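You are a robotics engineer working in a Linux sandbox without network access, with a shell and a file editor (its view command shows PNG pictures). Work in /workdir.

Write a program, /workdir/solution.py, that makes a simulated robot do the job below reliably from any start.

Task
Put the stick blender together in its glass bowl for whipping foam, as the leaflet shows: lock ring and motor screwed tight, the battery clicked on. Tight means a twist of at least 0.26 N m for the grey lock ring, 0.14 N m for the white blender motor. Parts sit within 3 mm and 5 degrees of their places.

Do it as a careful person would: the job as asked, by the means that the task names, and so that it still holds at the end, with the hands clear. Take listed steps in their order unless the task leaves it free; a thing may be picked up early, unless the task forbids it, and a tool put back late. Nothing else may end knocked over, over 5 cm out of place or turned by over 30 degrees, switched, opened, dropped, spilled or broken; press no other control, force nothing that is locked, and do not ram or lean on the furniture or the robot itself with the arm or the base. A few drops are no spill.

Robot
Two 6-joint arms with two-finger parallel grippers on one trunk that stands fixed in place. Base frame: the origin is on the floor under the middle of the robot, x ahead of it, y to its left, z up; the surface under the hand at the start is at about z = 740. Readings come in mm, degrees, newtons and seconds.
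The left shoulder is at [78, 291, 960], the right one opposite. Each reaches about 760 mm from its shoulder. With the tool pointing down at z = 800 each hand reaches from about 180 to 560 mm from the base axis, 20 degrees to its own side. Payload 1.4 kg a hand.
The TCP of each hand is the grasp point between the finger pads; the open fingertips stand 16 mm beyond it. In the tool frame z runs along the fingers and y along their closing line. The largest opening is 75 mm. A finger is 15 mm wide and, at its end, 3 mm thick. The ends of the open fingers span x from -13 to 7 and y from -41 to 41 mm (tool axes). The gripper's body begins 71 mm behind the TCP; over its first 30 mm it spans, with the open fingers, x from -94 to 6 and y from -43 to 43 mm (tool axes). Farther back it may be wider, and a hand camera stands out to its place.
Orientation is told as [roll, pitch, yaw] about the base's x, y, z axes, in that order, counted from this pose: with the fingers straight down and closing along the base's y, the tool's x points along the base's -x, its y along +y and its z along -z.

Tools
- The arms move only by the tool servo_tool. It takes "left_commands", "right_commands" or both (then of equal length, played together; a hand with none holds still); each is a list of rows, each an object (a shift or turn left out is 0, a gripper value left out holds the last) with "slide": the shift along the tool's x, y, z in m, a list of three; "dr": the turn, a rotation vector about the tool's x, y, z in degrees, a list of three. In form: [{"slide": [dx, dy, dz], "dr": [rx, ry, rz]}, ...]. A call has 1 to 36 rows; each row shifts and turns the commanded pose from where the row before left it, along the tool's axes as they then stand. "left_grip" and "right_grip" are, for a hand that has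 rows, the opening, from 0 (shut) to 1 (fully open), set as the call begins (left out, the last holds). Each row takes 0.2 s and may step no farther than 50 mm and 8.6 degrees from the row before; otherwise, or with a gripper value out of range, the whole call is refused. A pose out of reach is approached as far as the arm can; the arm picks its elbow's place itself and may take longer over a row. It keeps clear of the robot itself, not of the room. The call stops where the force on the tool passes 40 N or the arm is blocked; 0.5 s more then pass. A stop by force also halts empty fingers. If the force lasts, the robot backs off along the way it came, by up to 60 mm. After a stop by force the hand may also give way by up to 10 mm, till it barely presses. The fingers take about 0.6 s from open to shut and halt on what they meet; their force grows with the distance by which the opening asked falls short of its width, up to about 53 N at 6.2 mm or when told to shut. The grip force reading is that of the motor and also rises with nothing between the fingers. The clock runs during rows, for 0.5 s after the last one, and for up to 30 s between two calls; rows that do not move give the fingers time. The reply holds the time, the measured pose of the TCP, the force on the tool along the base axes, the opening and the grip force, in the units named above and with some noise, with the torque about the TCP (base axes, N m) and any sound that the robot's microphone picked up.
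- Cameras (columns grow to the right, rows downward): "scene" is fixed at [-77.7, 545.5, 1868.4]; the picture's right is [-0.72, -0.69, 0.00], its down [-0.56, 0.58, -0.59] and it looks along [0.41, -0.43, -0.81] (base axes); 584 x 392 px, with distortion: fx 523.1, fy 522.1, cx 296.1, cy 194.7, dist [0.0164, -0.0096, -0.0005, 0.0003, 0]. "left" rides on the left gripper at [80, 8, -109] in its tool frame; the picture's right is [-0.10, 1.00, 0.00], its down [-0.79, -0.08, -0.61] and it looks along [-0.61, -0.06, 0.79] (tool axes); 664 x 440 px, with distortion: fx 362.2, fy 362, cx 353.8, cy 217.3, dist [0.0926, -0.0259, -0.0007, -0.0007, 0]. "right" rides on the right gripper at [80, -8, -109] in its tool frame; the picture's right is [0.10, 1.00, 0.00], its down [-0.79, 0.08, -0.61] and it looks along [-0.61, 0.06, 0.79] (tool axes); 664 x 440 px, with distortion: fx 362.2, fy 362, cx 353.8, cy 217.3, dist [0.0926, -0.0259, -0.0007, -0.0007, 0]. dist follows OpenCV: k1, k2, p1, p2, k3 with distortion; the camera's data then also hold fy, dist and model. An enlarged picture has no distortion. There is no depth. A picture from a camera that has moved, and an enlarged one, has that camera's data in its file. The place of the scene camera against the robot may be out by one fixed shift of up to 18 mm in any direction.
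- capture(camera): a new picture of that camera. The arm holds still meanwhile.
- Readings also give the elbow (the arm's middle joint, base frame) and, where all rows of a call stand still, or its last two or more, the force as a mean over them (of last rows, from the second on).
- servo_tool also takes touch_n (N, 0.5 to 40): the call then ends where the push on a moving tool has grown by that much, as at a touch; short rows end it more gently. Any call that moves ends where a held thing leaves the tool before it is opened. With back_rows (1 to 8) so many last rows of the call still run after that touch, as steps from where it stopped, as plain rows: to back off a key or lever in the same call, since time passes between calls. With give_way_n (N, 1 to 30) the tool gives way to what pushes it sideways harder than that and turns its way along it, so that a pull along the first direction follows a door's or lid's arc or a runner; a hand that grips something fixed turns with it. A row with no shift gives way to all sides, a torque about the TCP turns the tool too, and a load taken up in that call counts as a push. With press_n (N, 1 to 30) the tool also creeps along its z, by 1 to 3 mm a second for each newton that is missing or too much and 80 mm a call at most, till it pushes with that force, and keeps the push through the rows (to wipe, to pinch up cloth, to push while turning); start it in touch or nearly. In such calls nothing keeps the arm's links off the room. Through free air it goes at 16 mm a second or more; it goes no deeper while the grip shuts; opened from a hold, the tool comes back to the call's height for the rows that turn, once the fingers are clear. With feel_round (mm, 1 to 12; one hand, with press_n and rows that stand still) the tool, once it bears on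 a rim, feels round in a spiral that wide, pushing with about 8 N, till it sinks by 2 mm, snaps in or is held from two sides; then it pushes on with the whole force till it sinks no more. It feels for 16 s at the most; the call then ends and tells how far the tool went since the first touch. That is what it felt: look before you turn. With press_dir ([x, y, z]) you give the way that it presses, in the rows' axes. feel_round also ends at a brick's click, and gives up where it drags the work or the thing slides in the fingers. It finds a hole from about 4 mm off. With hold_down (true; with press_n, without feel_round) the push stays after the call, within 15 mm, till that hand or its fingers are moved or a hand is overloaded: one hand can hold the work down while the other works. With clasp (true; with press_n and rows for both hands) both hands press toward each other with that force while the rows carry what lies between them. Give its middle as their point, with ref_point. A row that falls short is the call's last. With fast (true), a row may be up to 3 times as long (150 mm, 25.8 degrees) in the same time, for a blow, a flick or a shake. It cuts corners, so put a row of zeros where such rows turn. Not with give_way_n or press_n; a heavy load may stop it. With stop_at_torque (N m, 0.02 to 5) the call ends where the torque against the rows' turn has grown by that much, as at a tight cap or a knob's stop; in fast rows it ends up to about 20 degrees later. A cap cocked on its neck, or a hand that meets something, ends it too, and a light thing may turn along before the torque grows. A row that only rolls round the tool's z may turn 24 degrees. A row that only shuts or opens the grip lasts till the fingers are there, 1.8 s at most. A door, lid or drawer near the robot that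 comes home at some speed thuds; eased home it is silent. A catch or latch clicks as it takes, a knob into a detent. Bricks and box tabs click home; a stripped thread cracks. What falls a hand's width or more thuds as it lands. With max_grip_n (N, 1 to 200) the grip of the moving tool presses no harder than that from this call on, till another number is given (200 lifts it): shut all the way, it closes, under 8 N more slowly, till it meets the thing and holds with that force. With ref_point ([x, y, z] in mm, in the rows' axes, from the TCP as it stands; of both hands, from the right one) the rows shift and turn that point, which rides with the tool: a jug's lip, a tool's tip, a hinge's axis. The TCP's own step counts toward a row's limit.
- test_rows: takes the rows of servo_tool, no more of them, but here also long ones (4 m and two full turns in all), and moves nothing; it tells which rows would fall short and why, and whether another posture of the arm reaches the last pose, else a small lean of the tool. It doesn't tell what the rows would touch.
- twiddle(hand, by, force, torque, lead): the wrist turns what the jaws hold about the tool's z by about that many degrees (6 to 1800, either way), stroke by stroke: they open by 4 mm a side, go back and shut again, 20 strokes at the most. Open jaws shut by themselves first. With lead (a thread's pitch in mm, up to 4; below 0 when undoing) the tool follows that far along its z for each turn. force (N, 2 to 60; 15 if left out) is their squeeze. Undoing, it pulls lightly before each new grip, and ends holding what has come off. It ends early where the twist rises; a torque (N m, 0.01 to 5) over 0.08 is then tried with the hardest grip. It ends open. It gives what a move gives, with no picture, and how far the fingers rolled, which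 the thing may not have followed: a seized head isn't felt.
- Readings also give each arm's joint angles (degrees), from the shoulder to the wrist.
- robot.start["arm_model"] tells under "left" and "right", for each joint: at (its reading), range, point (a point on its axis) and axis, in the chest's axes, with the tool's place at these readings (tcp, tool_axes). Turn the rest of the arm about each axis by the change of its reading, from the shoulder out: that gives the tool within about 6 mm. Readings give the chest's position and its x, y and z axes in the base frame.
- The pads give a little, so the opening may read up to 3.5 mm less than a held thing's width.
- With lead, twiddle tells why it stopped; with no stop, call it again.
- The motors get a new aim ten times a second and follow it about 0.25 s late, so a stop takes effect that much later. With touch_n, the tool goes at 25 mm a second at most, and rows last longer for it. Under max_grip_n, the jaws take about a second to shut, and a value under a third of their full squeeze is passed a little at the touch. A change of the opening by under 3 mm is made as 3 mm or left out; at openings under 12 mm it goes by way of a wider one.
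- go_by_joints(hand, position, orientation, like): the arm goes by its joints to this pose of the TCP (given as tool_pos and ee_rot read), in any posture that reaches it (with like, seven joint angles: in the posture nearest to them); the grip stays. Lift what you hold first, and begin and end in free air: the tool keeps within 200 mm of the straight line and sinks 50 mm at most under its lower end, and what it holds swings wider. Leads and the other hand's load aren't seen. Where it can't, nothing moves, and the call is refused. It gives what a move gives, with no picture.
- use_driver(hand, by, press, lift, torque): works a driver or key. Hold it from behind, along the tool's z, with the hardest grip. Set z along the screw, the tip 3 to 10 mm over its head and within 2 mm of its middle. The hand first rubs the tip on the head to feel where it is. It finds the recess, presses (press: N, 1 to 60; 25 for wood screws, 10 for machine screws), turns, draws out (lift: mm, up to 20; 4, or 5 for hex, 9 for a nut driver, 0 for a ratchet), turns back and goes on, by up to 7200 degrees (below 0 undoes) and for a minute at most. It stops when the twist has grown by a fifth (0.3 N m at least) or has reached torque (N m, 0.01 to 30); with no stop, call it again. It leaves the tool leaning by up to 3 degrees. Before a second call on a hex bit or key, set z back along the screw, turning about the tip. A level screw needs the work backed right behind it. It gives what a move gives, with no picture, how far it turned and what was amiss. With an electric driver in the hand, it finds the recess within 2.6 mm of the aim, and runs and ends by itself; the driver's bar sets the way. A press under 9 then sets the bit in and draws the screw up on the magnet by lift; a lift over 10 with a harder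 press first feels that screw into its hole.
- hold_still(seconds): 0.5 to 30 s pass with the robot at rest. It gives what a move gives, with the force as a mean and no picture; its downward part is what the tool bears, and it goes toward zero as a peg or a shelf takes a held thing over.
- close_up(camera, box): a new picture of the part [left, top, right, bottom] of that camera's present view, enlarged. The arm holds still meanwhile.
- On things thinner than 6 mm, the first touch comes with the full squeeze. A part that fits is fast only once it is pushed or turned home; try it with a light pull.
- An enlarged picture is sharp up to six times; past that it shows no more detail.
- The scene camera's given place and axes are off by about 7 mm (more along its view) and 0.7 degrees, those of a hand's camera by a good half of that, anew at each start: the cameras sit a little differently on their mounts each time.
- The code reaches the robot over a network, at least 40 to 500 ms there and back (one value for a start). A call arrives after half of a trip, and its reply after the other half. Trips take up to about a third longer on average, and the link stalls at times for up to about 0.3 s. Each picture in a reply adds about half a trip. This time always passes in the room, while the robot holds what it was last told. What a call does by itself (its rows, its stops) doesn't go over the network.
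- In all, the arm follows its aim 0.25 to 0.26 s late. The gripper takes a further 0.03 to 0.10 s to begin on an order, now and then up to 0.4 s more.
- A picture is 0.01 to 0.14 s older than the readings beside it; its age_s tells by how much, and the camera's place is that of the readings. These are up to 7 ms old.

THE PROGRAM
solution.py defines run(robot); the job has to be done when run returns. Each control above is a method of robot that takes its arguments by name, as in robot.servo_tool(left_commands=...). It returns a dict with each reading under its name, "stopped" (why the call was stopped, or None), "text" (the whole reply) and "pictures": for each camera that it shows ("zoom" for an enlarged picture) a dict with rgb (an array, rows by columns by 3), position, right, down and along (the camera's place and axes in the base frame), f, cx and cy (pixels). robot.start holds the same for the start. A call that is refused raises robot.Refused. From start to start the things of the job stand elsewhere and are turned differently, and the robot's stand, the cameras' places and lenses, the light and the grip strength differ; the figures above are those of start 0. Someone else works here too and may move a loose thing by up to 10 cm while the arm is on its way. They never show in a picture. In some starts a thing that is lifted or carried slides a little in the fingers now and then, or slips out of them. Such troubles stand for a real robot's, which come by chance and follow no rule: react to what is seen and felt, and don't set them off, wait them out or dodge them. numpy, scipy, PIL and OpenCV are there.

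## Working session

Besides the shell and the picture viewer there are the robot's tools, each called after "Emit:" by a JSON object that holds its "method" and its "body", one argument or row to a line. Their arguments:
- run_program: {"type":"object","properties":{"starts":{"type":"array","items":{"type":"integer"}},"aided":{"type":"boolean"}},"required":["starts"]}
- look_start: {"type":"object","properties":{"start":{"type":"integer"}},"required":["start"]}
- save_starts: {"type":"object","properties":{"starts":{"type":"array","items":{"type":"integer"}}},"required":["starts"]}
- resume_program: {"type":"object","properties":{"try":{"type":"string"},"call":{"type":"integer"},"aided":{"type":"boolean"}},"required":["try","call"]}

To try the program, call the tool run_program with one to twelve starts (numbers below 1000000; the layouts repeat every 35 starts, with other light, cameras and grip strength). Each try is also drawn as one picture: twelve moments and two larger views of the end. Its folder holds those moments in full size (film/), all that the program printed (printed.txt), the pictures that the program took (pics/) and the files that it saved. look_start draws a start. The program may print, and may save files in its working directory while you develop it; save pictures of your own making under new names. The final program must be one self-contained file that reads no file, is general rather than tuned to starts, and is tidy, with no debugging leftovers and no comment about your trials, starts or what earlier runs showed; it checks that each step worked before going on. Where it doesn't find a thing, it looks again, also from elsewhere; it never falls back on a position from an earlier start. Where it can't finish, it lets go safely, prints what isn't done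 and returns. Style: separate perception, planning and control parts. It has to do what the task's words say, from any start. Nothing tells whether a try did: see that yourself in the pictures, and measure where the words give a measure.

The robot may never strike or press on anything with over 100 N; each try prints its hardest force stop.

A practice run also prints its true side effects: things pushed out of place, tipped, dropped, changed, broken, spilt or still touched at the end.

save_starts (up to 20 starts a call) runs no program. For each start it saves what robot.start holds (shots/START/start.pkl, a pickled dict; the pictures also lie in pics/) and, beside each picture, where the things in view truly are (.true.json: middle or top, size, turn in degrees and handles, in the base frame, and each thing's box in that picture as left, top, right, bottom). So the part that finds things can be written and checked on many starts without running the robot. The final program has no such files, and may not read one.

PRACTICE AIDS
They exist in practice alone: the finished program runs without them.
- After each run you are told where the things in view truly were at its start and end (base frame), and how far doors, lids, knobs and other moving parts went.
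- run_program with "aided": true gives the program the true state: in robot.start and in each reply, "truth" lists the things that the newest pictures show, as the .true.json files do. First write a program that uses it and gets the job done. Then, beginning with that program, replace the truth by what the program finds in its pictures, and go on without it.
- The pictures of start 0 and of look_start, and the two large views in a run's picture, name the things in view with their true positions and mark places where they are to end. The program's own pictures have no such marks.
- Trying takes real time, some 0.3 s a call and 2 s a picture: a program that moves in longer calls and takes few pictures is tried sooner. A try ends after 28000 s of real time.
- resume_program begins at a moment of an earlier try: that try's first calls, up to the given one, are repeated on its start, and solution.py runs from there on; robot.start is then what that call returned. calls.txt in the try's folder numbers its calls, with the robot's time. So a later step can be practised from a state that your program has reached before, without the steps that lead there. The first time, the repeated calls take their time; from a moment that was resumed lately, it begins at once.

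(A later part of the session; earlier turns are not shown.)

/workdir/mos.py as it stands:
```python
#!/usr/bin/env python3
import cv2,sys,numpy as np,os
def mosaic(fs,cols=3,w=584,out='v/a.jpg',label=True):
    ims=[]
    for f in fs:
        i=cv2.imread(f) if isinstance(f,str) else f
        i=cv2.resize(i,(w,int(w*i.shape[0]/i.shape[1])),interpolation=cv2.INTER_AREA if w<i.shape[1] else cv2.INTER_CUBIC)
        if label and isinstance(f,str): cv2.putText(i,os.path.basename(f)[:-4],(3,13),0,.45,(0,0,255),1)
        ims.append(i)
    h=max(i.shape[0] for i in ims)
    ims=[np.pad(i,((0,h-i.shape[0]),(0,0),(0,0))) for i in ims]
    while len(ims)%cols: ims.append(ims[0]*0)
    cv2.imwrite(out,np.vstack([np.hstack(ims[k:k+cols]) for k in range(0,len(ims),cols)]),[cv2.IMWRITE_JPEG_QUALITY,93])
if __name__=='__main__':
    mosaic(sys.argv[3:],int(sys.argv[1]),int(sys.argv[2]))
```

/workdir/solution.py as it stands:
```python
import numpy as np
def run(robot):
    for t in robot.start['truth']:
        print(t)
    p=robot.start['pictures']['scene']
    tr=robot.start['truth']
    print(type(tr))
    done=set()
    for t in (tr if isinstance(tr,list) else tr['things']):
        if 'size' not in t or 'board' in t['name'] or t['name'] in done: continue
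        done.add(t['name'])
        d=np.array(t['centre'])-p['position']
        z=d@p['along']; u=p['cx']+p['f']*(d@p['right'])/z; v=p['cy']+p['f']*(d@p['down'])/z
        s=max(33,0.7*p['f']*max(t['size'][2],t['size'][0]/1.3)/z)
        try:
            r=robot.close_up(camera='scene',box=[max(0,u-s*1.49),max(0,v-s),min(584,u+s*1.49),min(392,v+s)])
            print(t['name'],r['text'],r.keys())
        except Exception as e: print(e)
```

View /workdir/v/a.jpg

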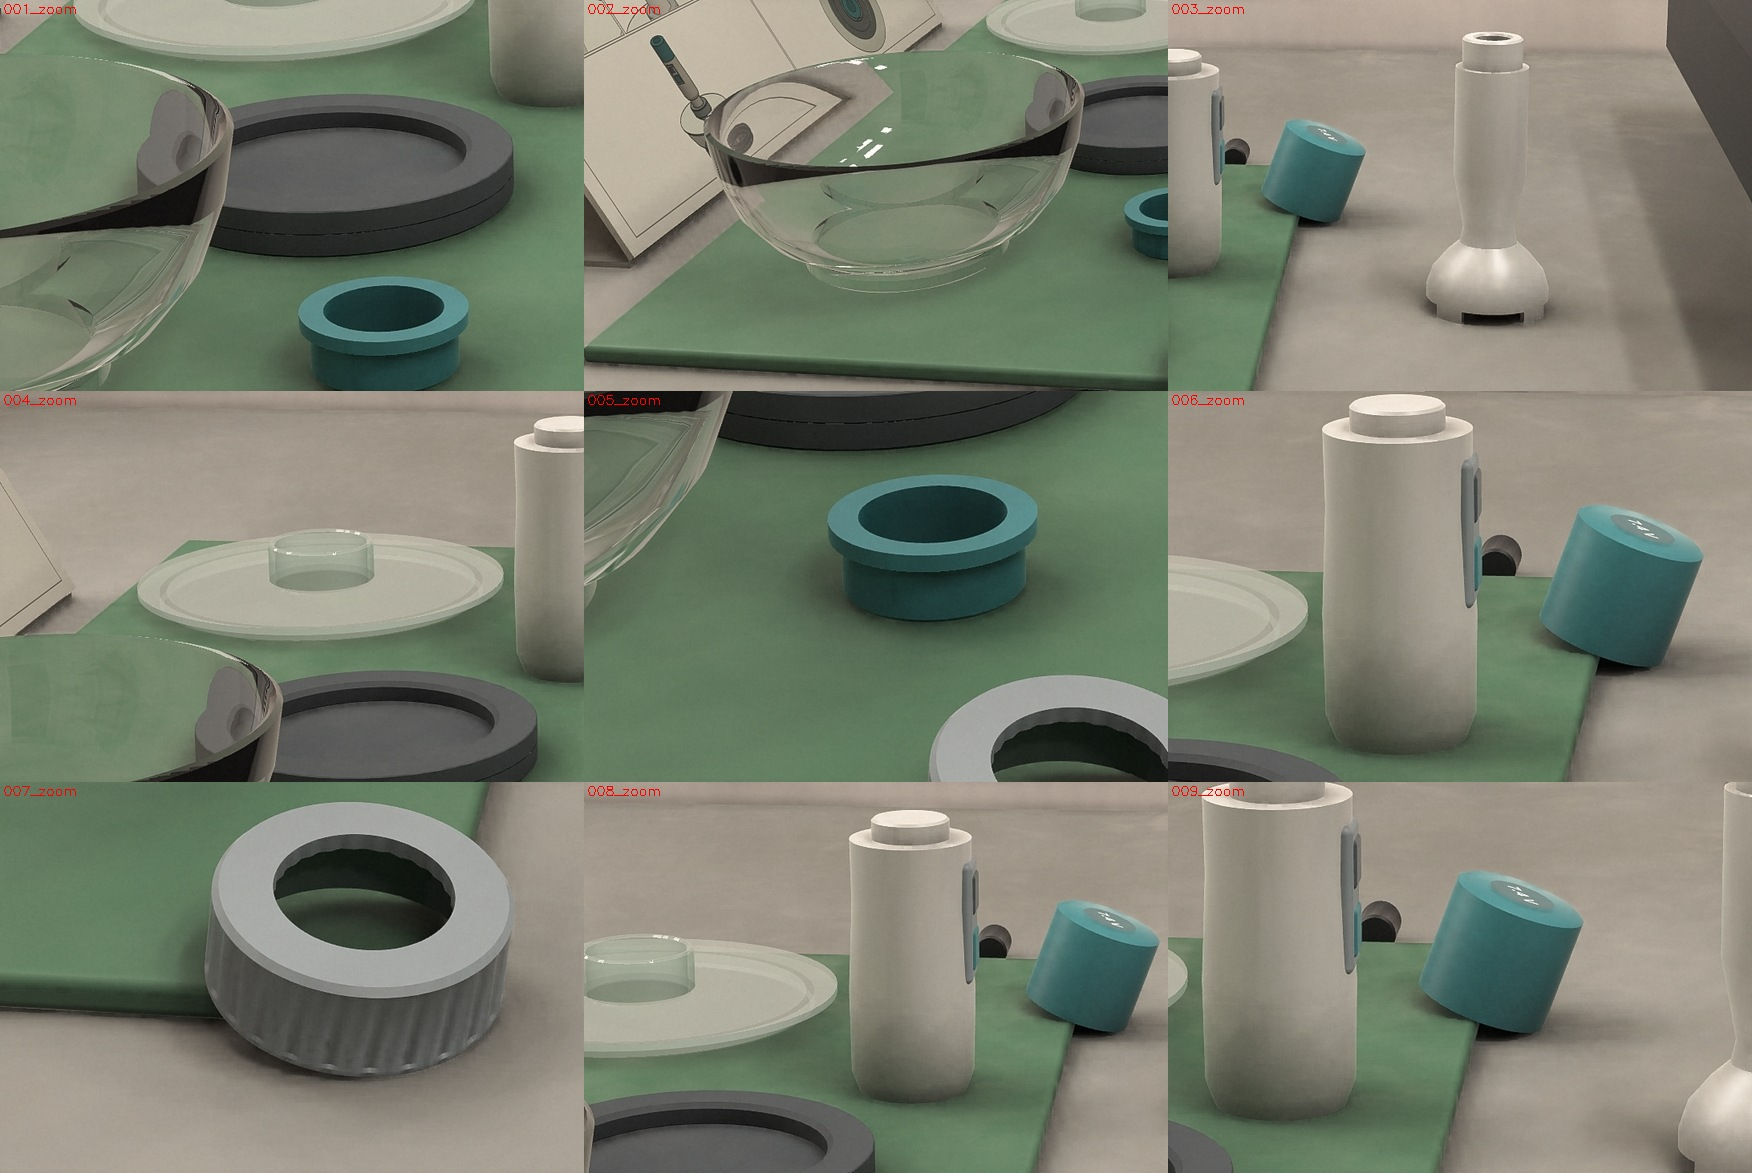

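```bash
cd /workdir && cat > kin.py <<'E'
import numpy as np
from scipy.spatial.transform import Rotation as Ro
def rot(v): return Ro.from_rotvec(np.radians(v)).as_matrix()
def rotvec(R): return np.degrees(Ro.from_matrix(R).as_rotvec())
DOWN=np.diag([-1.,1,-1])
FWD=np.array([[0,0,1.],[0,1,0],[-1,0,0]])
SIDE={'left':1,'right':-1}
LIM=np.array([[-148,148],[-88,118],[2,175],[-88,88],[-88,88],[-118,118.]])
def ik(hand,p,R):
    w=p-166.3*R[:,2]-44*R[:,0]-[60,300*SIDE[hand],960]
    q1=np.degrees(np.arctan2(w[1],w[0]))
    M=rot([0,0,-q1])@R@FWD.T
    th,q5,q6=Ro.from_matrix(M).as_euler('YZX',degrees=True)
    r=np.hypot(w[0],w[1])-20-74*np.cos(np.radians(th)); z=w[2]+74*np.sin(np.radians(th))
    a,b=264,np.hypot(245,60); d=np.hypot(r,z)
    c=(d*d-a*a-b*b)/(2*a*b)
    if abs(c)>1: return None
    e=np.arccos(c)
    q2=np.degrees(np.arctan2(r,z)-np.arctan2(b*np.sin(e),a+b*np.cos(e)))
    q3=np.degrees(e+np.arctan2(60,245))
    return np.array([q1,q2,q3,th-q2-q3+90,q5,q6])
def margin(q): return -99 if q is None else min((q-LIM[:,0]).min(),(LIM[:,1]-q).min())
if __name__=='__main__':
    print(ik('left',np.array([292.3,165.1,1003.1]),DOWN))
    for roll in (0,90):
      print('roll',roll)
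      for z in (755,780,840,890,940,970,1000,1040):
        o=f'{z:5d}'
        for tilt in (-30,-15,0,15,30,45,60,75,90):
            R=rot([0,-tilt,0])@DOWN@rot([0,0,roll])
            ok=[r for r in range(100,900,5) if margin(ik('left',np.array([60+r,300,z]),R))>0]
            o+=f' |{tilt:3d}: '+(f'{ok[0]}-{ok[-1]}' if ok else '   -   ')
        print(o)
E
python3 kin.py
```

```text
[-26.02336177   7.87798661  90.90390819  81.21810519   0.
 -26.02336177]
roll 0
  755 |-30: 100-355 |-15: 100-425 |  0: 100-490 | 15: 120-550 | 30: 185-615 | 45: 245-675 | 60: 320-720 | 75: 460-745 | 90: 580-750
  780 |-30: 100-350 |-15: 100-425 |  0: 100-485 | 15: 100-550 | 30: 175-615 | 45: 245-670 | 60: 290-720 | 75: 445-750 | 90: 575-755
  840 |-30: 100-320 |-15: 100-400 |  0: 100-475 | 15: 100-540 | 30: 100-605 | 45: 185-665 | 60: 285-720 | 75: 365-755 | 90: 535-770
  890 |-30: 100-275 |-15: 100-370 |  0: 100-455 | 15: 100-525 | 30: 100-590 | 45: 120-655 | 60: 185-710 | 75: 320-755 | 90: 480-775
  940 |-30: 100-195 |-15: 100-320 |  0: 100-425 | 15: 100-505 | 30: 100-570 | 45: 100-640 | 60: 160-700 | 75: 220-745 | 90: 345-775
  970 |-30:    -    |-15: 100-265 |  0: 100-395 | 15: 100-485 | 30: 100-555 | 45: 100-625 | 60: 140-690 | 75: 210-740 | 90: 330-770
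 1000 |-30:    -    |-15:    -    |  0: 100-350 | 15: 100-465 | 30: 100-540 | 45: 100-615 | 60: 125-680 | 75: 190-735 | 90: 240-765
 1040 |-30:    -    |-15:    -    |  0:    -    | 15: 105-425 | 30: 100-510 | 45: 100-590 | 60: 125-660 | 75: 160-720 | 90: 225-760
roll 90
  755 |-30: 100-385 |-15: 100-465 |  0: 100-530 | 15: 155-595 | 30: 220-650 | 45: 260-700 | 60: 100-735 | 75: 100-745 | 90: 100-730
  780 |-30: 100-375 |-15: 100-460 |  0: 100-530 | 15: 140-590 | 30: 215-650 | 45: 270-700 | 60: 100-735 | 75: 100-750 | 90: 100-740
  840 |-30: 100-340 |-15: 100-435 |  0: 100-515 | 15: 100-580 | 30: 100-645 | 45: 100-700 | 60: 100-740 | 75: 100-760 | 90: 100-760
  890 |-30: 100-285 |-15: 100-400 |  0: 100-500 | 15: 100-570 | 30: 100-635 | 45: 100-690 | 60: 100-740 | 75: 100-765 | 90: 100-770
  940 |-30:    -    |-15: 100-340 |  0: 100-465 | 15: 100-550 | 30: 100-615 | 45: 115-680 | 60: 135-730 | 75: 110-765 | 90: 100-770
  970 |-30:    -    |-15: 140-270 |  0: 100-435 | 15: 100-535 | 30: 100-605 | 45: 120-670 | 60: 145-725 | 75: 155-760 | 90: 130-770
 1000 |-30:    -    |-15:    -    |  0: 130-395 | 15: 100-515 | 30: 105-590 | 45: 125-655 | 60: 145-715 | 75: 160-755 | 90: 330-770
 1040 |-30:    -    |-15:    -    |  0:    -    | 15: 135-475 | 30: 120-565 | 45: 135-635 | 60: 150-700 | 75: 165-745 | 90: 285-765
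```

```bash
cd /workdir && sed '/^if __name__/,$d' kin.py > solution.py && cat >> solution.py <<'E'
import time,os
np.set_printoptions(precision=1,suppress=True)
def run(robot):
    print(os.getcwd(),os.listdir('.'),os.cpu_count(),dir(robot))
    h='left'
    def mv(s,dr=(0,0,0),n=1,**k):
        t=time.time()
        r=robot.servo_tool(left_commands=[{'slide':list(np.array(s)/1000/n),'dr':list(np.array(dr)/n)}]*n,**k)
        print(s,dr,'->',r['time_s'],r['left_tool_pos'],r['left_ee_rot'],r['left_ft_force'],r['left_joint angles'],list(r.get('pictures',{})),'%.1f'%(time.time()-t))
        return r
    print(robot.start['left_tool_pos'],robot.start['left_ee_rot'])
    r=mv([0,0,0]); print(r['text']); print(r.keys())
    mv([0,0,0])
    mv([-60,0,0],n=3)
    mv([0,0,0])
    mv([0,0,60],n=3)
    mv([0,0,0])
    for i in range(6): mv([0,1,0])
    for i in range(6): mv([0,-1,0])
    for i in range(6): mv([0,0,-1])
    for i in range(6): mv([1,0,0])
    t=time.time();r=robot.capture(camera='left');print(r['text'],r.keys(),time.time()-t)
    t=time.time();r=robot.hold_still(seconds=0.5);print(r['text'],r.keys(),time.time()-t)
    t=time.time();r=robot.test_rows(left_commands=[{'slide':[-.3,0,0]}]);print(r['text'],r.keys(),time.time()-t)
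    t=time.time();r=robot.go_by_joints(hand='left',position=[380,280,920],orientation=[0,0,0]);print(r['text'],time.time()-t)
E
```

```text
(no output)
```

Emit:
{"method": "run_program", "body": {
  "starts": [0],
  "aided": true
}}

```text
start 0: the program ran to its end; ended at 29 s after 34 calls; force stops 0; side effects: none; picture: runs/005_start0/film.png
truly, at the start (base frame, mm): bowl stand middle [609.0, 24.0, 756.0], turned -51.0 degrees; small glass bowl middle [630.0, 211.0, 784.0], turned -89.0 degrees; white blender foot middle [370.0, -59.0, 806.0], turned -40.0 degrees; clear splash lid middle [635.0, -179.0, 762.0], turned -89.0 degrees; teal shaft bush middle [489.0, 189.0, 757.0], turned -89.0 degrees; black drive coupling middle [424.0, -188.0, 748.0], turned 88.0 degrees; grey lock ring middle [478.0, 296.0, 758.0], turned -32.0 degrees; white blender motor middle [466.0, -79.0, 772.0], turned 107.0 degrees; teal battery pack middle [493.0, -161.0, 769.0], turned -89.0 degrees; green parts board middle [588.0, 15.0, 744.0], turned -89.0 degrees
truly, at the end (base frame, mm): bowl stand middle [609.0, 24.0, 756.0], turned -51.0 degrees; small glass bowl middle [630.0, 211.0, 784.0], turned -89.0 degrees; white blender foot middle [370.0, -59.0, 806.0], turned -40.0 degrees; clear splash lid middle [635.0, -179.0, 762.0], turned -89.0 degrees; teal shaft bush middle [489.0, 189.0, 757.0], turned -89.0 degrees; black drive coupling middle [424.0, -188.0, 748.0], turned 88.0 degrees; grey lock ring middle [478.0, 296.0, 758.0], turned -32.0 degrees; white blender motor middle [466.0, -79.0, 772.0], turned 107.0 degrees; teal battery pack middle [493.0, -161.0, 769.0], turned -89.0 degrees; green parts board middle [588.0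, 15.0, 744.0], turned -89.0 degrees; teal t-shirt middle [560.0, 593.0, 772.0], its own corners (two of the hem, then the upper outer ends) [[565.0, 514.0, 741.0], [557.0, 586.0, 741.0], [659.0, 643.0, 741.0], [484.0, 538.0, 741.0]], the middle of its top edge [583.0, 677.0, 745.0], 20% lying open
5.4 [350.6, 164.6, 948.7] [0.2, -0.6, -0.8] [2.9, -0.4, 0.3] [22.3, 19.4, 0.0, 88.8, 71.3, 90.4, 21.5] [] 0.6
[1, 0, 0] (0, 0, 0) -> 26.3 [349.0, 165.0, 948.7] [0.2, -0.5, -0.8] [1.8, -0.1, 0.4] [22.3, 19.1, 0.0, 89.2, 71.3, 90.4, 21.5] [] 0.6
taken dict_keys(['stopped', 'text', 'taken', 'truth', 'pictures']) 1.1643271446228027
time_s: 27.6
left_tool_pos: [348.9, 165.0, 948.7]
left_ee_rot: [0.2, -0.5, -0.8]
left_ft_force: [3.2, -0.1, 0.3]
left_mean force: [2.37, -0.38, 0.29]
left_moment: [0.02, 0.02, -0.02]
left_gripper_width: 75.0
left_gripper_force: 0.1
left_joint angles: [22.3, 19.1, 0.0, 89.2, 71.3, 90.4, 21.5]
left_elbow: [158.0, 260.1, 1209.2]
right_tool_pos: [275.0, -441.3, 965.2]
right_ee_rot: [-0.3, 0.8, -0.5]
right_ft_force: [0.5, -0.1, -0.2]
right_mean force: [-0.13, -0.06, -0.01]
right_moment: [0.03, 0.01, -0.01]
right_gripper_width: 75.0
right_gripper_force: 0.0
right_joint angles: [-28.4, 5.7, 0.0, 102.2, 72.7, 90.6, -27.9]
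right_elbow: [100.1, -321.8, 1222.9]
chest position: [0.0, -0.0, 959.9]
chest axes: [[1.0, 0.0, 0.0], [0.0, 1.0, 0.0], [0.0, 0.0, 1.0]] dict_keys(['stopped', 'text', 'time_s', 'left_tool_pos', 'left_ee_rot', 'left_ft_force', 'left_mean force', 'left_moment', 'left_gripper_width', 'left_gripper_force', 'left_joint angles', 'left_elbow', 'right_tool_pos', 'right_ee_rot', 'right_ft_force', 'right_mean force', 'right_moment', 'right_gripper_width', 'right_gripper_force', 'right_joint angles', 'right_elbow', 'chest position', 'chest axes', 'truth', 'pictures']) 0.8125584125518799
left hand would fall short: row 1 (row 1: joint 4 at its end (1 is at the shoulder); short by 187.0 mm and 0.0 degrees; no clear posture reaches the last pose from here) dict_keys(['stopped', 'text', 'left hand would fall short', 'truth', 'pictures']) 0.15381264686584473
time_s: 28.9
left_tool_pos: [377.8, 279.1, 922.0]
left_ee_rot: [0.2, 0.4, 1.6]
left_ft_force: [-0.5, 0.2, 0.6]
left_moment: [0.0, 0.05, 0.05]
left_gripper_width: 75.0
left_gripper_force: 0.1
left_joint angles: [3.2, 21.2, 0.0, 92.6, 66.6, 90.2, 4.8]
left_elbow: [175.0, 294.1, 1206.0]
right_tool_pos: [275.0, -441.2, 965.2]
right_ee_rot: [-0.3, 0.8, -0.5]
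right_ft_force: [0.9, -0.2, -0.1]
right_moment: [-0.02, 0.02, 0.01]
right_gripper_width: 75.0
right_gripper_force: 0.0
right_joint angles: [-28.3, 5.7, 0.0, 102.2, 72.7, 90.6, -27.9]
right_elbow: [100.1, -321.8, 1222.9]
chest position: [0.0, -0.0, 959.9]
chest axes: [[1.0, 0.0, 0.0], [0.0, 1.0, 0.0], [0.0, 0.0, 1.0]] 0.7038440704345703
```

```bash
cd /workdir; cat runs/005*/printed.txt; ls runs/005*/pics | head -20
```

```text
/workdir/runs/005_start0 ['.link', 'solution.py', 'printed.txt', 'pics'] 2 ['Refused', '__class__', '__copy__', '__deepcopy__', '__delattr__', '__dict__', '__dir__', '__doc__', '__eq__', '__firstlineno__', '__format__', '__ge__', '__getattr__', '__getattribute__', '__getstate__', '__gt__', '__hash__', '__init__', '__init_subclass__', '__le__', '__lt__', '__module__', '__ne__', '__new__', '__reduce__', '__reduce_ex__', '__repr__', '__setattr__', '__sizeof__', '__static_attributes__', '__str__', '__subclasshook__', '__weakref__', '_answer', '_n', 'start']
[292.3, 165.1, 1003.1] [0.1, -0.5, -0.4]
[0, 0, 0] (0, 0, 0) -> 0.8 [292.4, 165.0, 1003.1] [0.1, -0.5, -0.4] [0.5, 1.0, -0.3] [26.3, 7.6, 0.0, 91.2, 80.8, 90.3, 25.8] [] 0.5
time_s: 0.8
left_tool_pos: [292.4, 165.0, 1003.1]
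left_ee_rot: [0.1, -0.5, -0.4]
left_ft_force: [0.5, 1.0, -0.3]
left_mean force: [0.06, 0.04, -0.28]
left_moment: [0.0, -0.02, 0.01]
left_gripper_width: 75.0
left_gripper_force: 0.0
left_joint angles: [26.3, 7.6, 0.0, 91.2, 80.8, 90.3, 25.8]
left_elbow: [108.9, 276.1, 1222.1]
right_tool_pos: [274.8, -441.3, 965.1]
right_ee_rot: [-0.3, 0.8, -0.5]
right_ft_force: [0.6, 0.2, 0.6]
right_mean force: [0.09, -0.1, -0.06]
right_moment: [0.01, -0.01, 0.0]
right_gripper_width: 75.0
right_gripper_force: 0.1
right_joint angles: [-28.4, 5.6, 0.0, 102.2, 72.7, 90.6, -27.9]
right_elbow: [100.1, -321.8, 1222.9]
left joints allow a turn about the tool's z of: [150.0, -90.0]
chest position: [0.0, -0.0, 959.9]
chest axes: [[1.0, 0.0, 0.0], [0.0, 1.0, 0.0], [0.0, 0.0, 1.0]]
dict_keys(['stopped', 'text', 'time_s', 'left_tool_pos', 'left_ee_rot', 'left_ft_force', 'left_mean force', 'left_moment', 'left_gripper_width', 'left_gripper_force', 'left_joint angles', 'left_elbow', 'right_tool_pos', 'right_ee_rot', 'right_ft_force', 'right_mean force', 'right_moment', 'right_gripper_width', 'right_gripper_force', 'right_joint angles', 'right_elbow', "left joints allow a turn about the tool's z of", 'chest position', 'chest axes', 'truth', 'pictures'])
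[0, 0, 0] (0, 0, 0) -> 1.6 [292.4, 165.0, 1003.1] [0.1, -0.5, -0.4] [0.5, 0.6, 0.7] [26.3, 7.6, 0.0, 91.2, 80.8, 90.3, 25.8] [] 0.6
[-60, 0, 0] (0, 0, 0) -> 2.9 [352.1, 162.1, 1004.0] [-0.1, -1.3, 0.2] [-1.8, 0.8, -0.9] [22.5, 19.6, 0.0, 75.8, 83.4, 90.4, 22.7] [] 0.8
[0, 0, 0] (0, 0, 0) -> 3.7 [350.8, 162.7, 1004.4] [0.1, -0.8, 0.0] [-3.3, 0.7, -2.3] [22.4, 19.7, 0.0, 75.7, 83.9, 90.4, 22.5] [] 0.6
[0, 0, 60] (0, 0, 0) -> 5.0 [348.0, 165.0, 948.1] [0.5, 0.3, 0.0] [0.1, 0.6, 0.6] [22.3, 19.7, 0.0, 88.7, 72.1, 90.4, 22.2] [] 0.9
[0, 0, 0] (0, 0, 0) -> 5.8 [350.9, 163.9, 946.9] [0.2, -0.4, 0.0] [-0.1, -0.2, 0.2] [22.3, 19.7, 0.0, 88.8, 71.1, 90.4, 22.2] [] 0.6
[0, 1, 0] (0, 0, 0) -> 6.7 [351.2, 165.4, 946.2] [0.3, -0.4, 0.0] [-0.1, 0.2, 0.8] [22.1, 19.7, 0.0, 89.0, 71.0, 90.4, 22.1] [] 0.9
[0, 1, 0] (0, 0, 0) -> 7.5 [351.9, 165.9, 945.8] [0.2, -0.4, 0.0] [-0.6, 0.5, 0.5] [21.9, 19.8, 0.0, 89.0, 70.9, 90.4, 21.9] [] 0.5
[0, 1, 0] (0, 0, 0) -> 8.4 [352.6, 167.1, 945.8] [0.2, -0.4, -0.1] [-0.3, -0.4, 0.4] [21.7, 19.8, 0.0, 89.0, 70.9, 90.4, 21.7] [] 0.5
[0, 1, 0] (0, 0, 0) -> 9.2 [352.3, 168.7, 944.7] [0.3, -0.3, -0.1] [0.9, -0.3, 1.5] [21.5, 19.7, 0.0, 89.3, 70.8, 90.4, 21.5] [] 0.5
[0, 1, 0] (0, 0, 0) -> 10.1 [352.6, 169.8, 944.3] [0.3, -0.3, 0.0] [0.9, -1.4, 0.5] [21.3, 19.7, 0.0, 89.4, 70.7, 90.4, 21.3] [] 0.5
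[0, 1, 0] (0, 0, 0) -> 10.9 [352.0, 170.0, 944.1] [0.3, -0.2, -0.1] [2.2, -0.3, 0.4] [21.3, 19.7, 0.0, 89.6, 70.7, 90.4, 21.3] [] 0.6
[0, -1, 0] (0, 0, 0) -> 11.8 [351.9, 170.0, 944.1] [0.3, -0.2, -0.1] [3.9, -1.3, 1.3] [21.3, 19.7, 0.0, 89.6, 70.7, 90.4, 21.3] [] 0.9
[0, -1, 0] (0, 0, 0) -> 12.6 [351.5, 169.1, 944.1] [0.3, -0.2, -0.2] [-1.3, 0.7, -0.3] [21.5, 19.7, 0.0, 89.5, 70.7, 90.4, 21.3] [] 0.6
[0, -1, 0] (0, 0, 0) -> 13.6 [351.3, 168.6, 944.1] [0.3, -0.2, -0.3] [-0.2, -0.1, -1.2] [21.6, 19.7, 0.0, 89.5, 70.7, 90.4, 21.3] [] 0.6
[0, -1, 0] (0, 0, 0) -> 14.4 [351.5, 168.3, 944.1] [0.3, -0.2, -0.3] [-1.5, 0.5, -0.5] [21.6, 19.7, 0.0, 89.5, 70.7, 90.4, 21.3] [] 0.5
[0, -1, 0] (0, 0, 0) -> 15.3 [352.1, 167.6, 944.4] [0.3, -0.3, -0.4] [-3.8, 0.6, -0.9] [21.7, 19.8, 0.0, 89.3, 70.7, 90.4, 21.3] [] 0.6
[0, -1, 0] (0, 0, 0) -> 16.1 [351.7, 166.1, 944.2] [0.3, -0.3, -0.7] [-2.2, 0.7, -0.2] [22.0, 19.9, 0.0, 89.2, 70.7, 90.4, 21.3] [] 0.6
[0, 0, -1] (0, 0, 0) -> 17.0 [351.9, 166.1, 944.7] [0.3, -0.4, -0.7] [-0.6, 0.5, -0.8] [22.0, 19.8, 0.0, 89.2, 70.7, 90.4, 21.3] [] 0.9
[0, 0, -1] (0, 0, 0) -> 17.8 [352.4, 166.1, 945.0] [0.2, -0.5, -0.6] [-1.6, 1.4, -0.7] [22.0, 19.8, 0.0, 89.1, 70.7, 90.4, 21.3] [] 0.6
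[0, 0, -1] (0, 0, 0) -> 18.7 [353.4, 165.7, 945.7] [0.2, -0.6, -0.6] [-1.6, 1.7, -0.4] [22.0, 19.9, 0.0, 88.9, 70.8, 90.4, 21.3] [] 0.6
[0, 0, -1] (0, 0, 0) -> 19.5 [354.1, 164.9, 947.6] [0.1, -0.8, -0.7] [-1.7, 1.4, -1.4] [22.0, 19.9, 0.0, 88.4, 71.0, 90.4, 21.3] [] 0.6
[0, 0, -1] (0, 0, 0) -> 20.4 [353.9, 164.9, 947.7] [0.1, -0.8, -0.7] [-1.4, 0.3, -0.9] [22.1, 19.9, 0.0, 88.4, 71.0, 90.4, 21.3] [] 0.6
[0, 0, -1] (0, 0, 0) -> 21.2 [353.5, 165.0, 948.6] [0.1, -0.7, -0.7] [-1.4, 0.0, -1.3] [22.0, 19.8, 0.0, 88.2, 71.3, 90.4, 21.3] [] 0.6
[1, 0, 0] (0, 0, 0) -> 22.1 [353.4, 165.0, 948.9] [0.1, -0.7, -0.7] [1.5, -0.3, -0.2] [22.0, 19.8, 0.0, 88.2, 71.4, 90.4, 21.3] [] 0.8
[1, 0, 0] (0, 0, 0) -> 22.9 [352.9, 164.7, 948.8] [0.1, -0.7, -0.8] [2.1, -0.3, 0.4] [22.2, 19.8, 0.0, 88.3, 71.4, 90.4, 21.4] [] 0.5
[1, 0, 0] (0, 0, 0) -> 23.8 [351.1, 164.9, 947.8] [0.2, -0.5, -0.8] [3.2, -1.0, 1.2] [22.2, 19.6, 0.0, 88.7, 71.3, 90.4, 21.4] [] 0.6
[1, 0, 0] (0, 0, 0) -> 24.6 [350.7, 164.6, 948.7] [0.2, -0.6, -0.8] [1.9, -0.6, 0.9] [22.3, 19.4, 0.0, 88.8, 71.3, 90.4, 21.5] [] 0.6
[1, 0, 0] (0, 0, 0) -> 25.4 [350.6, 164.6, 948.7] [0.2, -0.6, -0.8] [2.9, -0.4, 0.3] [22.3, 19.4, 0.0, 88.8, 71.3, 90.4, 21.5] [] 0.6
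[1, 0, 0] (0, 0, 0) -> 26.3 [349.0, 165.0, 948.7] [0.2, -0.5, -0.8] [1.8, -0.1, 0.4] [22.3, 19.1, 0.0, 89.2, 71.3, 90.4, 21.5] [] 0.6
taken dict_keys(['stopped', 'text', 'taken', 'truth', 'pictures']) 1.1643271446228027
time_s: 27.6
left_tool_pos: [348.9, 165.0, 948.7]
left_ee_rot: [0.2, -0.5, -0.8]
left_ft_force: [3.2, -0.1, 0.3]
left_mean force: [2.37, -0.38, 0.29]
left_moment: [0.02, 0.02, -0.02]
left_gripper_width: 75.0
left_gripper_force: 0.1
left_joint angles: [22.3, 19.1, 0.0, 89.2, 71.3, 90.4, 21.5]
left_elbow: [158.0, 260.1, 1209.2]
right_tool_pos: [275.0, -441.3, 965.2]
right_ee_rot: [-0.3, 0.8, -0.5]
right_ft_force: [0.5, -0.1, -0.2]
right_mean force: [-0.13, -0.06, -0.01]
right_moment: [0.03, 0.01, -0.01]
right_gripper_width: 75.0
right_gripper_force: 0.0
right_joint angles: [-28.4, 5.7, 0.0, 102.2, 72.7, 90.6, -27.9]
right_elbow: [100.1, -321.8, 1222.9]
chest position: [0.0, -0.0, 959.9]
chest axes: [[1.0, 0.0, 0.0], [0.0, 1.0, 0.0], [0.0, 0.0, 1.0]] dict_keys(['stopped', 'text', 'time_s', 'left_tool_pos', 'left_ee_rot', 'left_ft_force', 'left_mean force', 'left_moment', 'left_gripper_width', 'left_gripper_force', 'left_joint angles', 'left_elbow', 'right_tool_pos', 'right_ee_rot', 'right_ft_force', 'right_mean force', 'right_moment', 'right_gripper_width', 'right_gripper_force', 'right_joint angles', 'right_elbow', 'chest position', 'chest axes', 'truth', 'pictures']) 0.8125584125518799
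left hand would fall short: row 1 (row 1: joint 4 at its end (1 is at the shoulder); short by 187.0 mm and 0.0 degrees; no clear posture reaches the last pose from here) dict_keys(['stopped', 'text', 'left hand would fall short', 'truth', 'pictures']) 0.15381264686584473
time_s: 28.9
left_tool_pos: [377.8, 279.1, 922.0]
left_ee_rot: [0.2, 0.4, 1.6]
left_ft_force: [-0.5, 0.2, 0.6]
left_moment: [0.0, 0.05, 0.05]
left_gripper_width: 75.0
left_gripper_force: 0.1
left_joint angles: [3.2, 21.2, 0.0, 92.6, 66.6, 90.2, 4.8]
left_elbow: [175.0, 294.1, 1206.0]
right_tool_pos: [275.0, -441.2, 965.2]
right_ee_rot: [-0.3, 0.8, -0.5]
right_ft_force: [0.9, -0.2, -0.1]
right_moment: [-0.02, 0.02, 0.01]
right_gripper_width: 75.0
right_gripper_force: 0.0
right_joint angles: [-28.3, 5.7, 0.0, 102.2, 72.7, 90.6, -27.9]
right_elbow: [100.1, -321.8, 1222.9]
chest position: [0.0, -0.0, 959.9]
chest axes: [[1.0, 0.0, 0.0], [0.0, 1.0, 0.0], [0.0, 0.0, 1.0]] 0.7038440704345703
000_left.json
000_left.png
000_right.json
000_right.png
000_scene.json
000_scene.png
036_left.json
036_left.png
```

```bash
cd /workdir && df -h . | tail -1
cat > dev0.py <<'E'
import pickle,time
np.set_printoptions(precision=1,suppress=True,linewidth=200)
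class Rig:
    def __init__(s,robot):
        s.robot=robot; s.r=robot.start; s.log=[]
        s.cmd={h:s.pose(h) for h in SIDE}
    def pose(s,h):
        return np.array(s.r[h+'_tool_pos']),Ro.from_euler('xyz',s.r[h+'_ee_rot'],degrees=True).as_matrix()@DOWN
    def move(s,h,p,R,step=25,turn=7,grip=None,still=0,**k):
        p0,R0=s.cmd[h]; p=np.array(p,float)
        v=rotvec(R0.T@R)
        n=max(1,int(np.ceil(max(np.linalg.norm(p-p0)/step,np.linalg.norm(v)/turn))))
        rows=[{'slide':((R0@rot(v*i/n)).T@(p-p0)/n/1000).tolist(),'dr':(v/n).tolist()} for i in range(n)]+[{'slide':[0,0,0]}]*still
        if grip is not None: k[h+'_grip']=grip/75
        for i in range(0,len(rows),36):
            s.r=s.robot.servo_tool(**{h+'_commands':rows[i:i+36]},**k)
            if s.r['stopped']:
                print('stopped',s.r['stopped']); s.cmd[h]=s.pose(h); return s.r
        s.cmd[h]=p,R
        return s.r
    def snap(s,h,box=None,tag=''):
        r=s.robot.capture(camera=h) if box is None else s.robot.close_up(camera=h,box=[float(b) for b in box])
        p=list(r['pictures'].values())[0]
        s.log.append(dict(hand=h,box=box,tag=tag,pic=p,truth=r.get('truth'),r={k:v for k,v in s.r.items() if k not in('pictures','text','truth')}))
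        return p
    def save(s): pickle.dump(s.log,open('log.pkl','wb'))
def aim(h,p,tilt,roll,side=0):
    az=np.degrees(np.arctan2(p[1]-300*SIDE[h],p[0]-60))
    return rot([0,0,az])@rot([0,-tilt,0])@DOWN@rot([side,0,0])@rot([0,0,roll])
E
sed '/^if __name__/,$d' kin.py > solution.py && cat dev0.py >> solution.py && cat >> solution.py <<'E'
def run(robot):
    g=Rig(robot); rng=np.random.default_rng(1)
    for h in SIDE:
        p=np.array([250,480*SIDE[h],980.]); g.move(h,p,aim(h,p,0,0))
    for h in SIDE:
        n=0
        while n<30:
            p=np.array([rng.uniform(330,570),SIDE[h]*rng.uniform(-80,330),rng.uniform(930,1030)])
            R=aim(h,p,rng.uniform(-10,65),rng.uniform(-110,110),rng.uniform(-35,35))
            cam=p+R@[80,0,-109]; look=R@[-.35,0,.94]
            if margin(ik(h,p,R))<4 or look[2]>-.2: continue
            hit=cam+look*(748-cam[2])/look[2]
            if not(450<hit[0]<1000 and abs(hit[1])<200): continue
            n+=1
            g.move(h,p,R,step=35,turn=8.5,still=2,grip=[0,0,75,40,20,60][n%6]); g.snap(h)
            a,b=g.pose(h); print(h,a-p,rotvec(b@R.T))
        p=np.array([250,480*SIDE[h],980.]); g.move(h,p,aim(h,p,0,0))
    g.save()
    print(' '*1500)
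E
```

```text
/dev/vda        252G  1.5G   80G   2% /
```

Emit:
{"method": "run_program", "body": {
  "starts": [4,18,21],
  "aided": true
}}

```text
start 4: the program ran to its end; ended at 174 s after 124 calls; force stops 0; side effects: none; picture: runs/006_start4/film.png
truly, at the start (base frame, mm): bowl stand middle [573.0, 24.0, 756.0], turned -176.0 degrees; small glass bowl middle [584.0, 215.0, 784.0], turned -94.0 degrees; white blender foot middle [451.0, 14.0, 814.0], turned 124.0 degrees; clear splash lid middle [575.0, -175.0, 762.0], turned -90.0 degrees; teal shaft bush middle [433.0, 195.0, 757.0], turned -90.0 degrees; black drive coupling middle [452.0, -278.0, 760.0], turned 141.0 degrees; grey lock ring middle [309.0, 266.0, 750.0], turned -122.0 degrees; white blender motor middle [352.0, 20.0, 768.0], turned -100.0 degrees; teal battery pack middle [426.0, -116.0, 769.0], turned 83.0 degrees; green parts board middle [530.0, 20.0, 744.0], turned -90.0 degrees
truly, at the end (base frame, mm): bowl stand middle [573.0, 24.0, 756.0], turned -176.0 degrees; small glass bowl middle [584.0, 215.0, 784.0], turned -94.0 degrees; white blender foot middle [464.0, 3.0, 814.0], turned 121.0 degrees; clear splash lid middle [575.0, -175.0, 762.0], turned -90.0 degrees; teal shaft bush middle [433.0, 195.0, 757.0], turned -90.0 degrees; black drive coupling middle [452.0, -278.0, 760.0], turned 141.0 degrees; grey lock ring middle [309.0, 266.0, 750.0], turned -122.0 degrees; white blender motor middle [352.0, 20.0, 768.0], turned -100.0 degrees; teal battery pack middle [426.0, -116.0, 769.0], turned 84.0 degrees; green parts board middle [530.0, 20.0, 744.0], turned -90.0 degrees
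.4  22.5] [-49.6 -13.1  55.1]
right [-41.   81.4  26.9] [-51.2 -12.7  55.9]
right [15.7 82.1 78.5] [-50.  -12.3  54.7]
right [-44.3  69.2  20.9] [-51.  -13.5  55.5]
right [13.7 72.7 76.3] [-51.  -12.4  54.4]
right [-20.7  71.1  62.1] [  2.7 -17.1 -42.6]
right [-33.5  30.1  75.4] [  1.2 -16.7 -41.2]
right [110.2 -22.7  73.3] [ -5.8 -17.7 -25.5]
right [  1.4 115.7  80.1] [-11.1 -40.3 -12.4]
right [ 56.1   0.8 109.7] [-124.1  -28.4  125.4]
right [143.6 106.4  91.8] [ 35.7  14.3 -71.5]
right [131.5  -4.1 126.5] [ 108.2   26.5 -111.6]
right [121.9 143.3  92.2] [ 10.1  -2.6 -71.4]
right [183.9   4.4 110.5] [ 56.  -26.9 -63.9]
right [ 70.2 104.9 -33.2] [ 54.9 -26.1 -65.1]
right [ 55.8 -52.3  28.2] [ 20.6 -10.9 -27.6]
right [ 33.7  26.7 -16.1] [ 22.6 -11.2 -28.6]
right [ 17.9  35.4 -35.7] [ 32.3  -9.3 -39.8]
right [ 20.5 -83.5   1.3] [ 31.5 -10.2 -38.4]
right [ -80.6   47.3 -119.5] [ 32.3  -9.1 -39.3]
right [ 14.4 -73.9  -9.6] [ 31.1 -10.3 -39. ]
right [119.4 -32.6  43.7] [ 42.2  -3.1 -34.4]

start 18: the program ran to its end; ended at 176 s after 124 calls; force stops 2, the hardest at 54 N; side effects: none; picture: runs/006_start18/film.png
truly, at the start (base frame, mm): bowl stand middle [599.0, -23.0, 756.0], turned -176.0 degrees; small glass bowl middle [575.0, 165.0, 784.0], turned -90.0 degrees; white blender foot middle [392.0, 70.0, 814.0], turned -77.0 degrees; clear splash lid middle [575.0, -225.0, 762.0], turned -90.0 degrees; teal shaft bush middle [433.0, 145.0, 757.0], turned -90.0 degrees; black drive coupling middle [461.0, -273.0, 760.0], turned -118.0 degrees; grey lock ring middle [325.0, 236.0, 750.0], turned 110.0 degrees; white blender motor middle [317.0, -133.0, 764.0], turned -77.0 degrees; teal battery pack middle [370.0, -205.0, 766.0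], turned -14.0 degrees; green parts board middle [530.0, -30.0, 744.0], turned -90.0 degrees
truly, at the end (base frame, mm): bowl stand middle [599.0, -23.0, 756.0], turned -176.0 degrees; small glass bowl middle [575.0, 165.0, 784.0], turned -90.0 degrees; white blender foot middle [392.0, 70.0, 814.0], turned -77.0 degrees; clear splash lid middle [575.0, -225.0, 762.0], turned -90.0 degrees; teal shaft bush middle [433.0, 145.0, 757.0], turned -90.0 degrees; black drive coupling middle [461.0, -273.0, 760.0], turned -118.0 degrees; grey lock ring middle [325.0, 236.0, 750.0], turned 110.0 degrees; teal battery pack middle [370.0, -205.0, 766.0], turned -14.0 degrees
79.6 139.5] [-88.4 -33.8 126.7]
right [  0.9 168.4 111.5] [-34.4 -34.3  50.3]
right [-48.7 173.2 110.5] [-83.2 -34.4 120.8]
right [  33.6 -251.5   45.8] [-82.4 -33.8 121.5]
right [-81.5 119.6  74.2] [-81.8 -35.4 121.2]
right [   2.2 -106.8   65.4] [-89.7 -34.1 136.7]
right [89.7 -1.6 47.4] [ 28.9  40.5 -79.6]
right [ 101.3 -111.7   27.3] [  56.6   43.5 -106.7]
right [58.4 22.4 24. ] [  7.8  25.1 -64.5]
right [178.9 -67.7  33.2] [ 32.7  13.1 -67.6]
right [-11.7   7.9 -36.8] [ 29.3  14.6 -68.8]
right [   1.9 -134.1  -28.9] [ 12.1  32.6 -24.1]
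right [ 11.6 -82.5  37.3] [ 13.1  31.7 -25.3]
right [ -2.  -85.6  32. ] [ 12.7  32.4 -25.4]
right [ -12.  -141.9  -44.6] [ 12.6  32.  -24.5]
right [-123.5  -84.8  -32.6] [ 13.2  32.2 -25.2]
right [ -39.1 -178.1  -50.5] [ 4.7 12.1  2.2]
right [ -41.3 -180.7   -8.6] [ 5.3 13.5  2.1]
stopped stopped in row 22 (right hand): the force on the tool passed its limit at 40 N (the readings are from after the stop); the commanded pose is now the measured one

start 21: the program ran to its end; ended at 161 s after 124 calls; force stops 0; side effects: none; picture: runs/006_start21/film.png
truly, at the start (base frame, mm): bowl stand middle [635.0, 44.0, 756.0], turned 11.0 degrees; small glass bowl middle [625.0, 215.0, 784.0], turned -90.0 degrees; white blender foot middle [476.0, -20.0, 814.0], turned -17.0 degrees; clear splash lid middle [625.0, -175.0, 762.0], turned -90.0 degrees; teal shaft bush middle [457.0, 235.0, 757.0], turned 28.0 degrees; grey lock ring middle [479.0, 343.0, 754.0], turned 17.0 degrees; white blender motor middle [316.0, 81.0, 764.0], turned 7.0 degrees; teal battery pack middle [483.0, -155.0, 769.0], turned -90.0 degrees; green parts board middle [580.0, 20.0, 744.0], turned -90.0 degrees
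truly, at the end (base frame, mm): bowl stand middle [635.0, 44.0, 756.0], turned 11.0 degrees; small glass bowl middle [625.0, 215.0, 784.0], turned -90.0 degrees; white blender foot middle [476.0, -20.0, 814.0], turned -17.0 degrees; clear splash lid middle [625.0, -175.0, 762.0], turned -90.0 degrees; teal shaft bush middle [457.0, 235.0, 757.0], turned 28.0 degrees; black drive coupling middle [507.0, -229.0, 760.0], turned 109.0 degrees; grey lock ring middle [479.0, 343.0, 754.0], turned 17.0 degrees; white blender motor middle [316.0, 81.0, 764.0], turned 7.0 degrees; teal battery pack middle [483.0, -155.0, 769.0], turned -90.0 degrees
ht [-26.3  15.  -10.1] [-44.9  -7.8  50.7]
right [23.1 11.6 32.7] [-43.6  -6.8  50.5]
right [-38.5   3.1 -21.3] [-44.9  -7.9  50.8]
right [20.4  2.7 28.9] [-44.6  -6.7  50.2]
right [-7.2 28.4  7.9] [-43.7  -6.5  50.1]
right [-32.2  55.9  -9.4] [-59.2 -10.   88.7]
right [-116.6 -297.3  -75.8] [-58.6  -5.   91. ]
right [-92.2  16.  -40.1] [-57.3  -6.3  91. ]
right [ -79.5 -161.5  -43.2] [-69.9  -9.9 156.5]
right [  9.  -56.1 -61.2] [  3.1  42.6 -90.3]
right [  14.7 -195.4 -126.1] [  5.1  43.3 -90.5]
right [-40.3 -78.3 -82.7] [ -6.3  41.1 -76.6]
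right [ 117.4 -164.6 -127.4] [  7.7  32.1 -80.2]
right [-95.5 -81.3 -92.8] [  2.5  35.1 -80.8]
right [ -93.  -234.9 -131.3] [ -1.6  58.3 -40.2]
right [  -2.8 -146.4  -40.1] [  8.7  50.3 -65.2]
right [  -9.  -112.2  -55.2] [  21.3   38.  -122.8]
right [-205.1 -283.1 -124. ] [  5.1  43.6 -90.7]
right [-285.   -19.6  -34.8] [  41.    42.3 -136.9]
right [-227.8 -409.3 -134.4] [  27.8   36.2 -119.8]
right [ -73.5 -505.  -125.8] [  96.8   28.3 -119. ]
```

```bash
cd /workdir; head -12 runs/006_start4/printed.txt; grep -h stopped runs/006*/printed.txt; python3 mos.py 4 440 $(ls runs/006_start4/pics/*left.png | sed -n 2,17p)
```

```text
left [0.4 3.9 0.4] [0.8 0.5 0.1]
left [-2.6 -1.3 -2.1] [-0.5  0.7 -0.1]
left [-2.1  1.1 -1.4] [0.7 0.2 0.3]
left [ 0.6 -2.1  1.8] [-0.7 -0.3  0.5]
left [-2.5 -1.1 -3.8] [-0.3  0.9  0.4]
left [-73.5  20.3 -19.2] [-76.7  14.4  83.5]
left [78.8 52.  -5.3] [ 106.7    1.1 -141.1]
left [ 36.8 160.4 -71.5] [ 70.   16.2 -68.7]
left [157.4 -43.5  18.2] [ 76.4   0.  -85.4]
left [167.9 -61.4  -6.4] [  65.2  -19.9 -125.3]
left [141.7 159.1  -8. ] [ 69.5  -4.7 -95.1]
left [149.8  56.8   5.2] [ 74.3  43.9 -95.6]
stopped stopped in row 7 (left hand): the force on the tool passed its limit at 54 N (the readings are from after the stop); the commanded pose is now the measured one
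stopped stopped in row 22 (right hand): the force on the tool passed its limit at 40 N (the readings are from after the stop); the commanded pose is now the measured one
```

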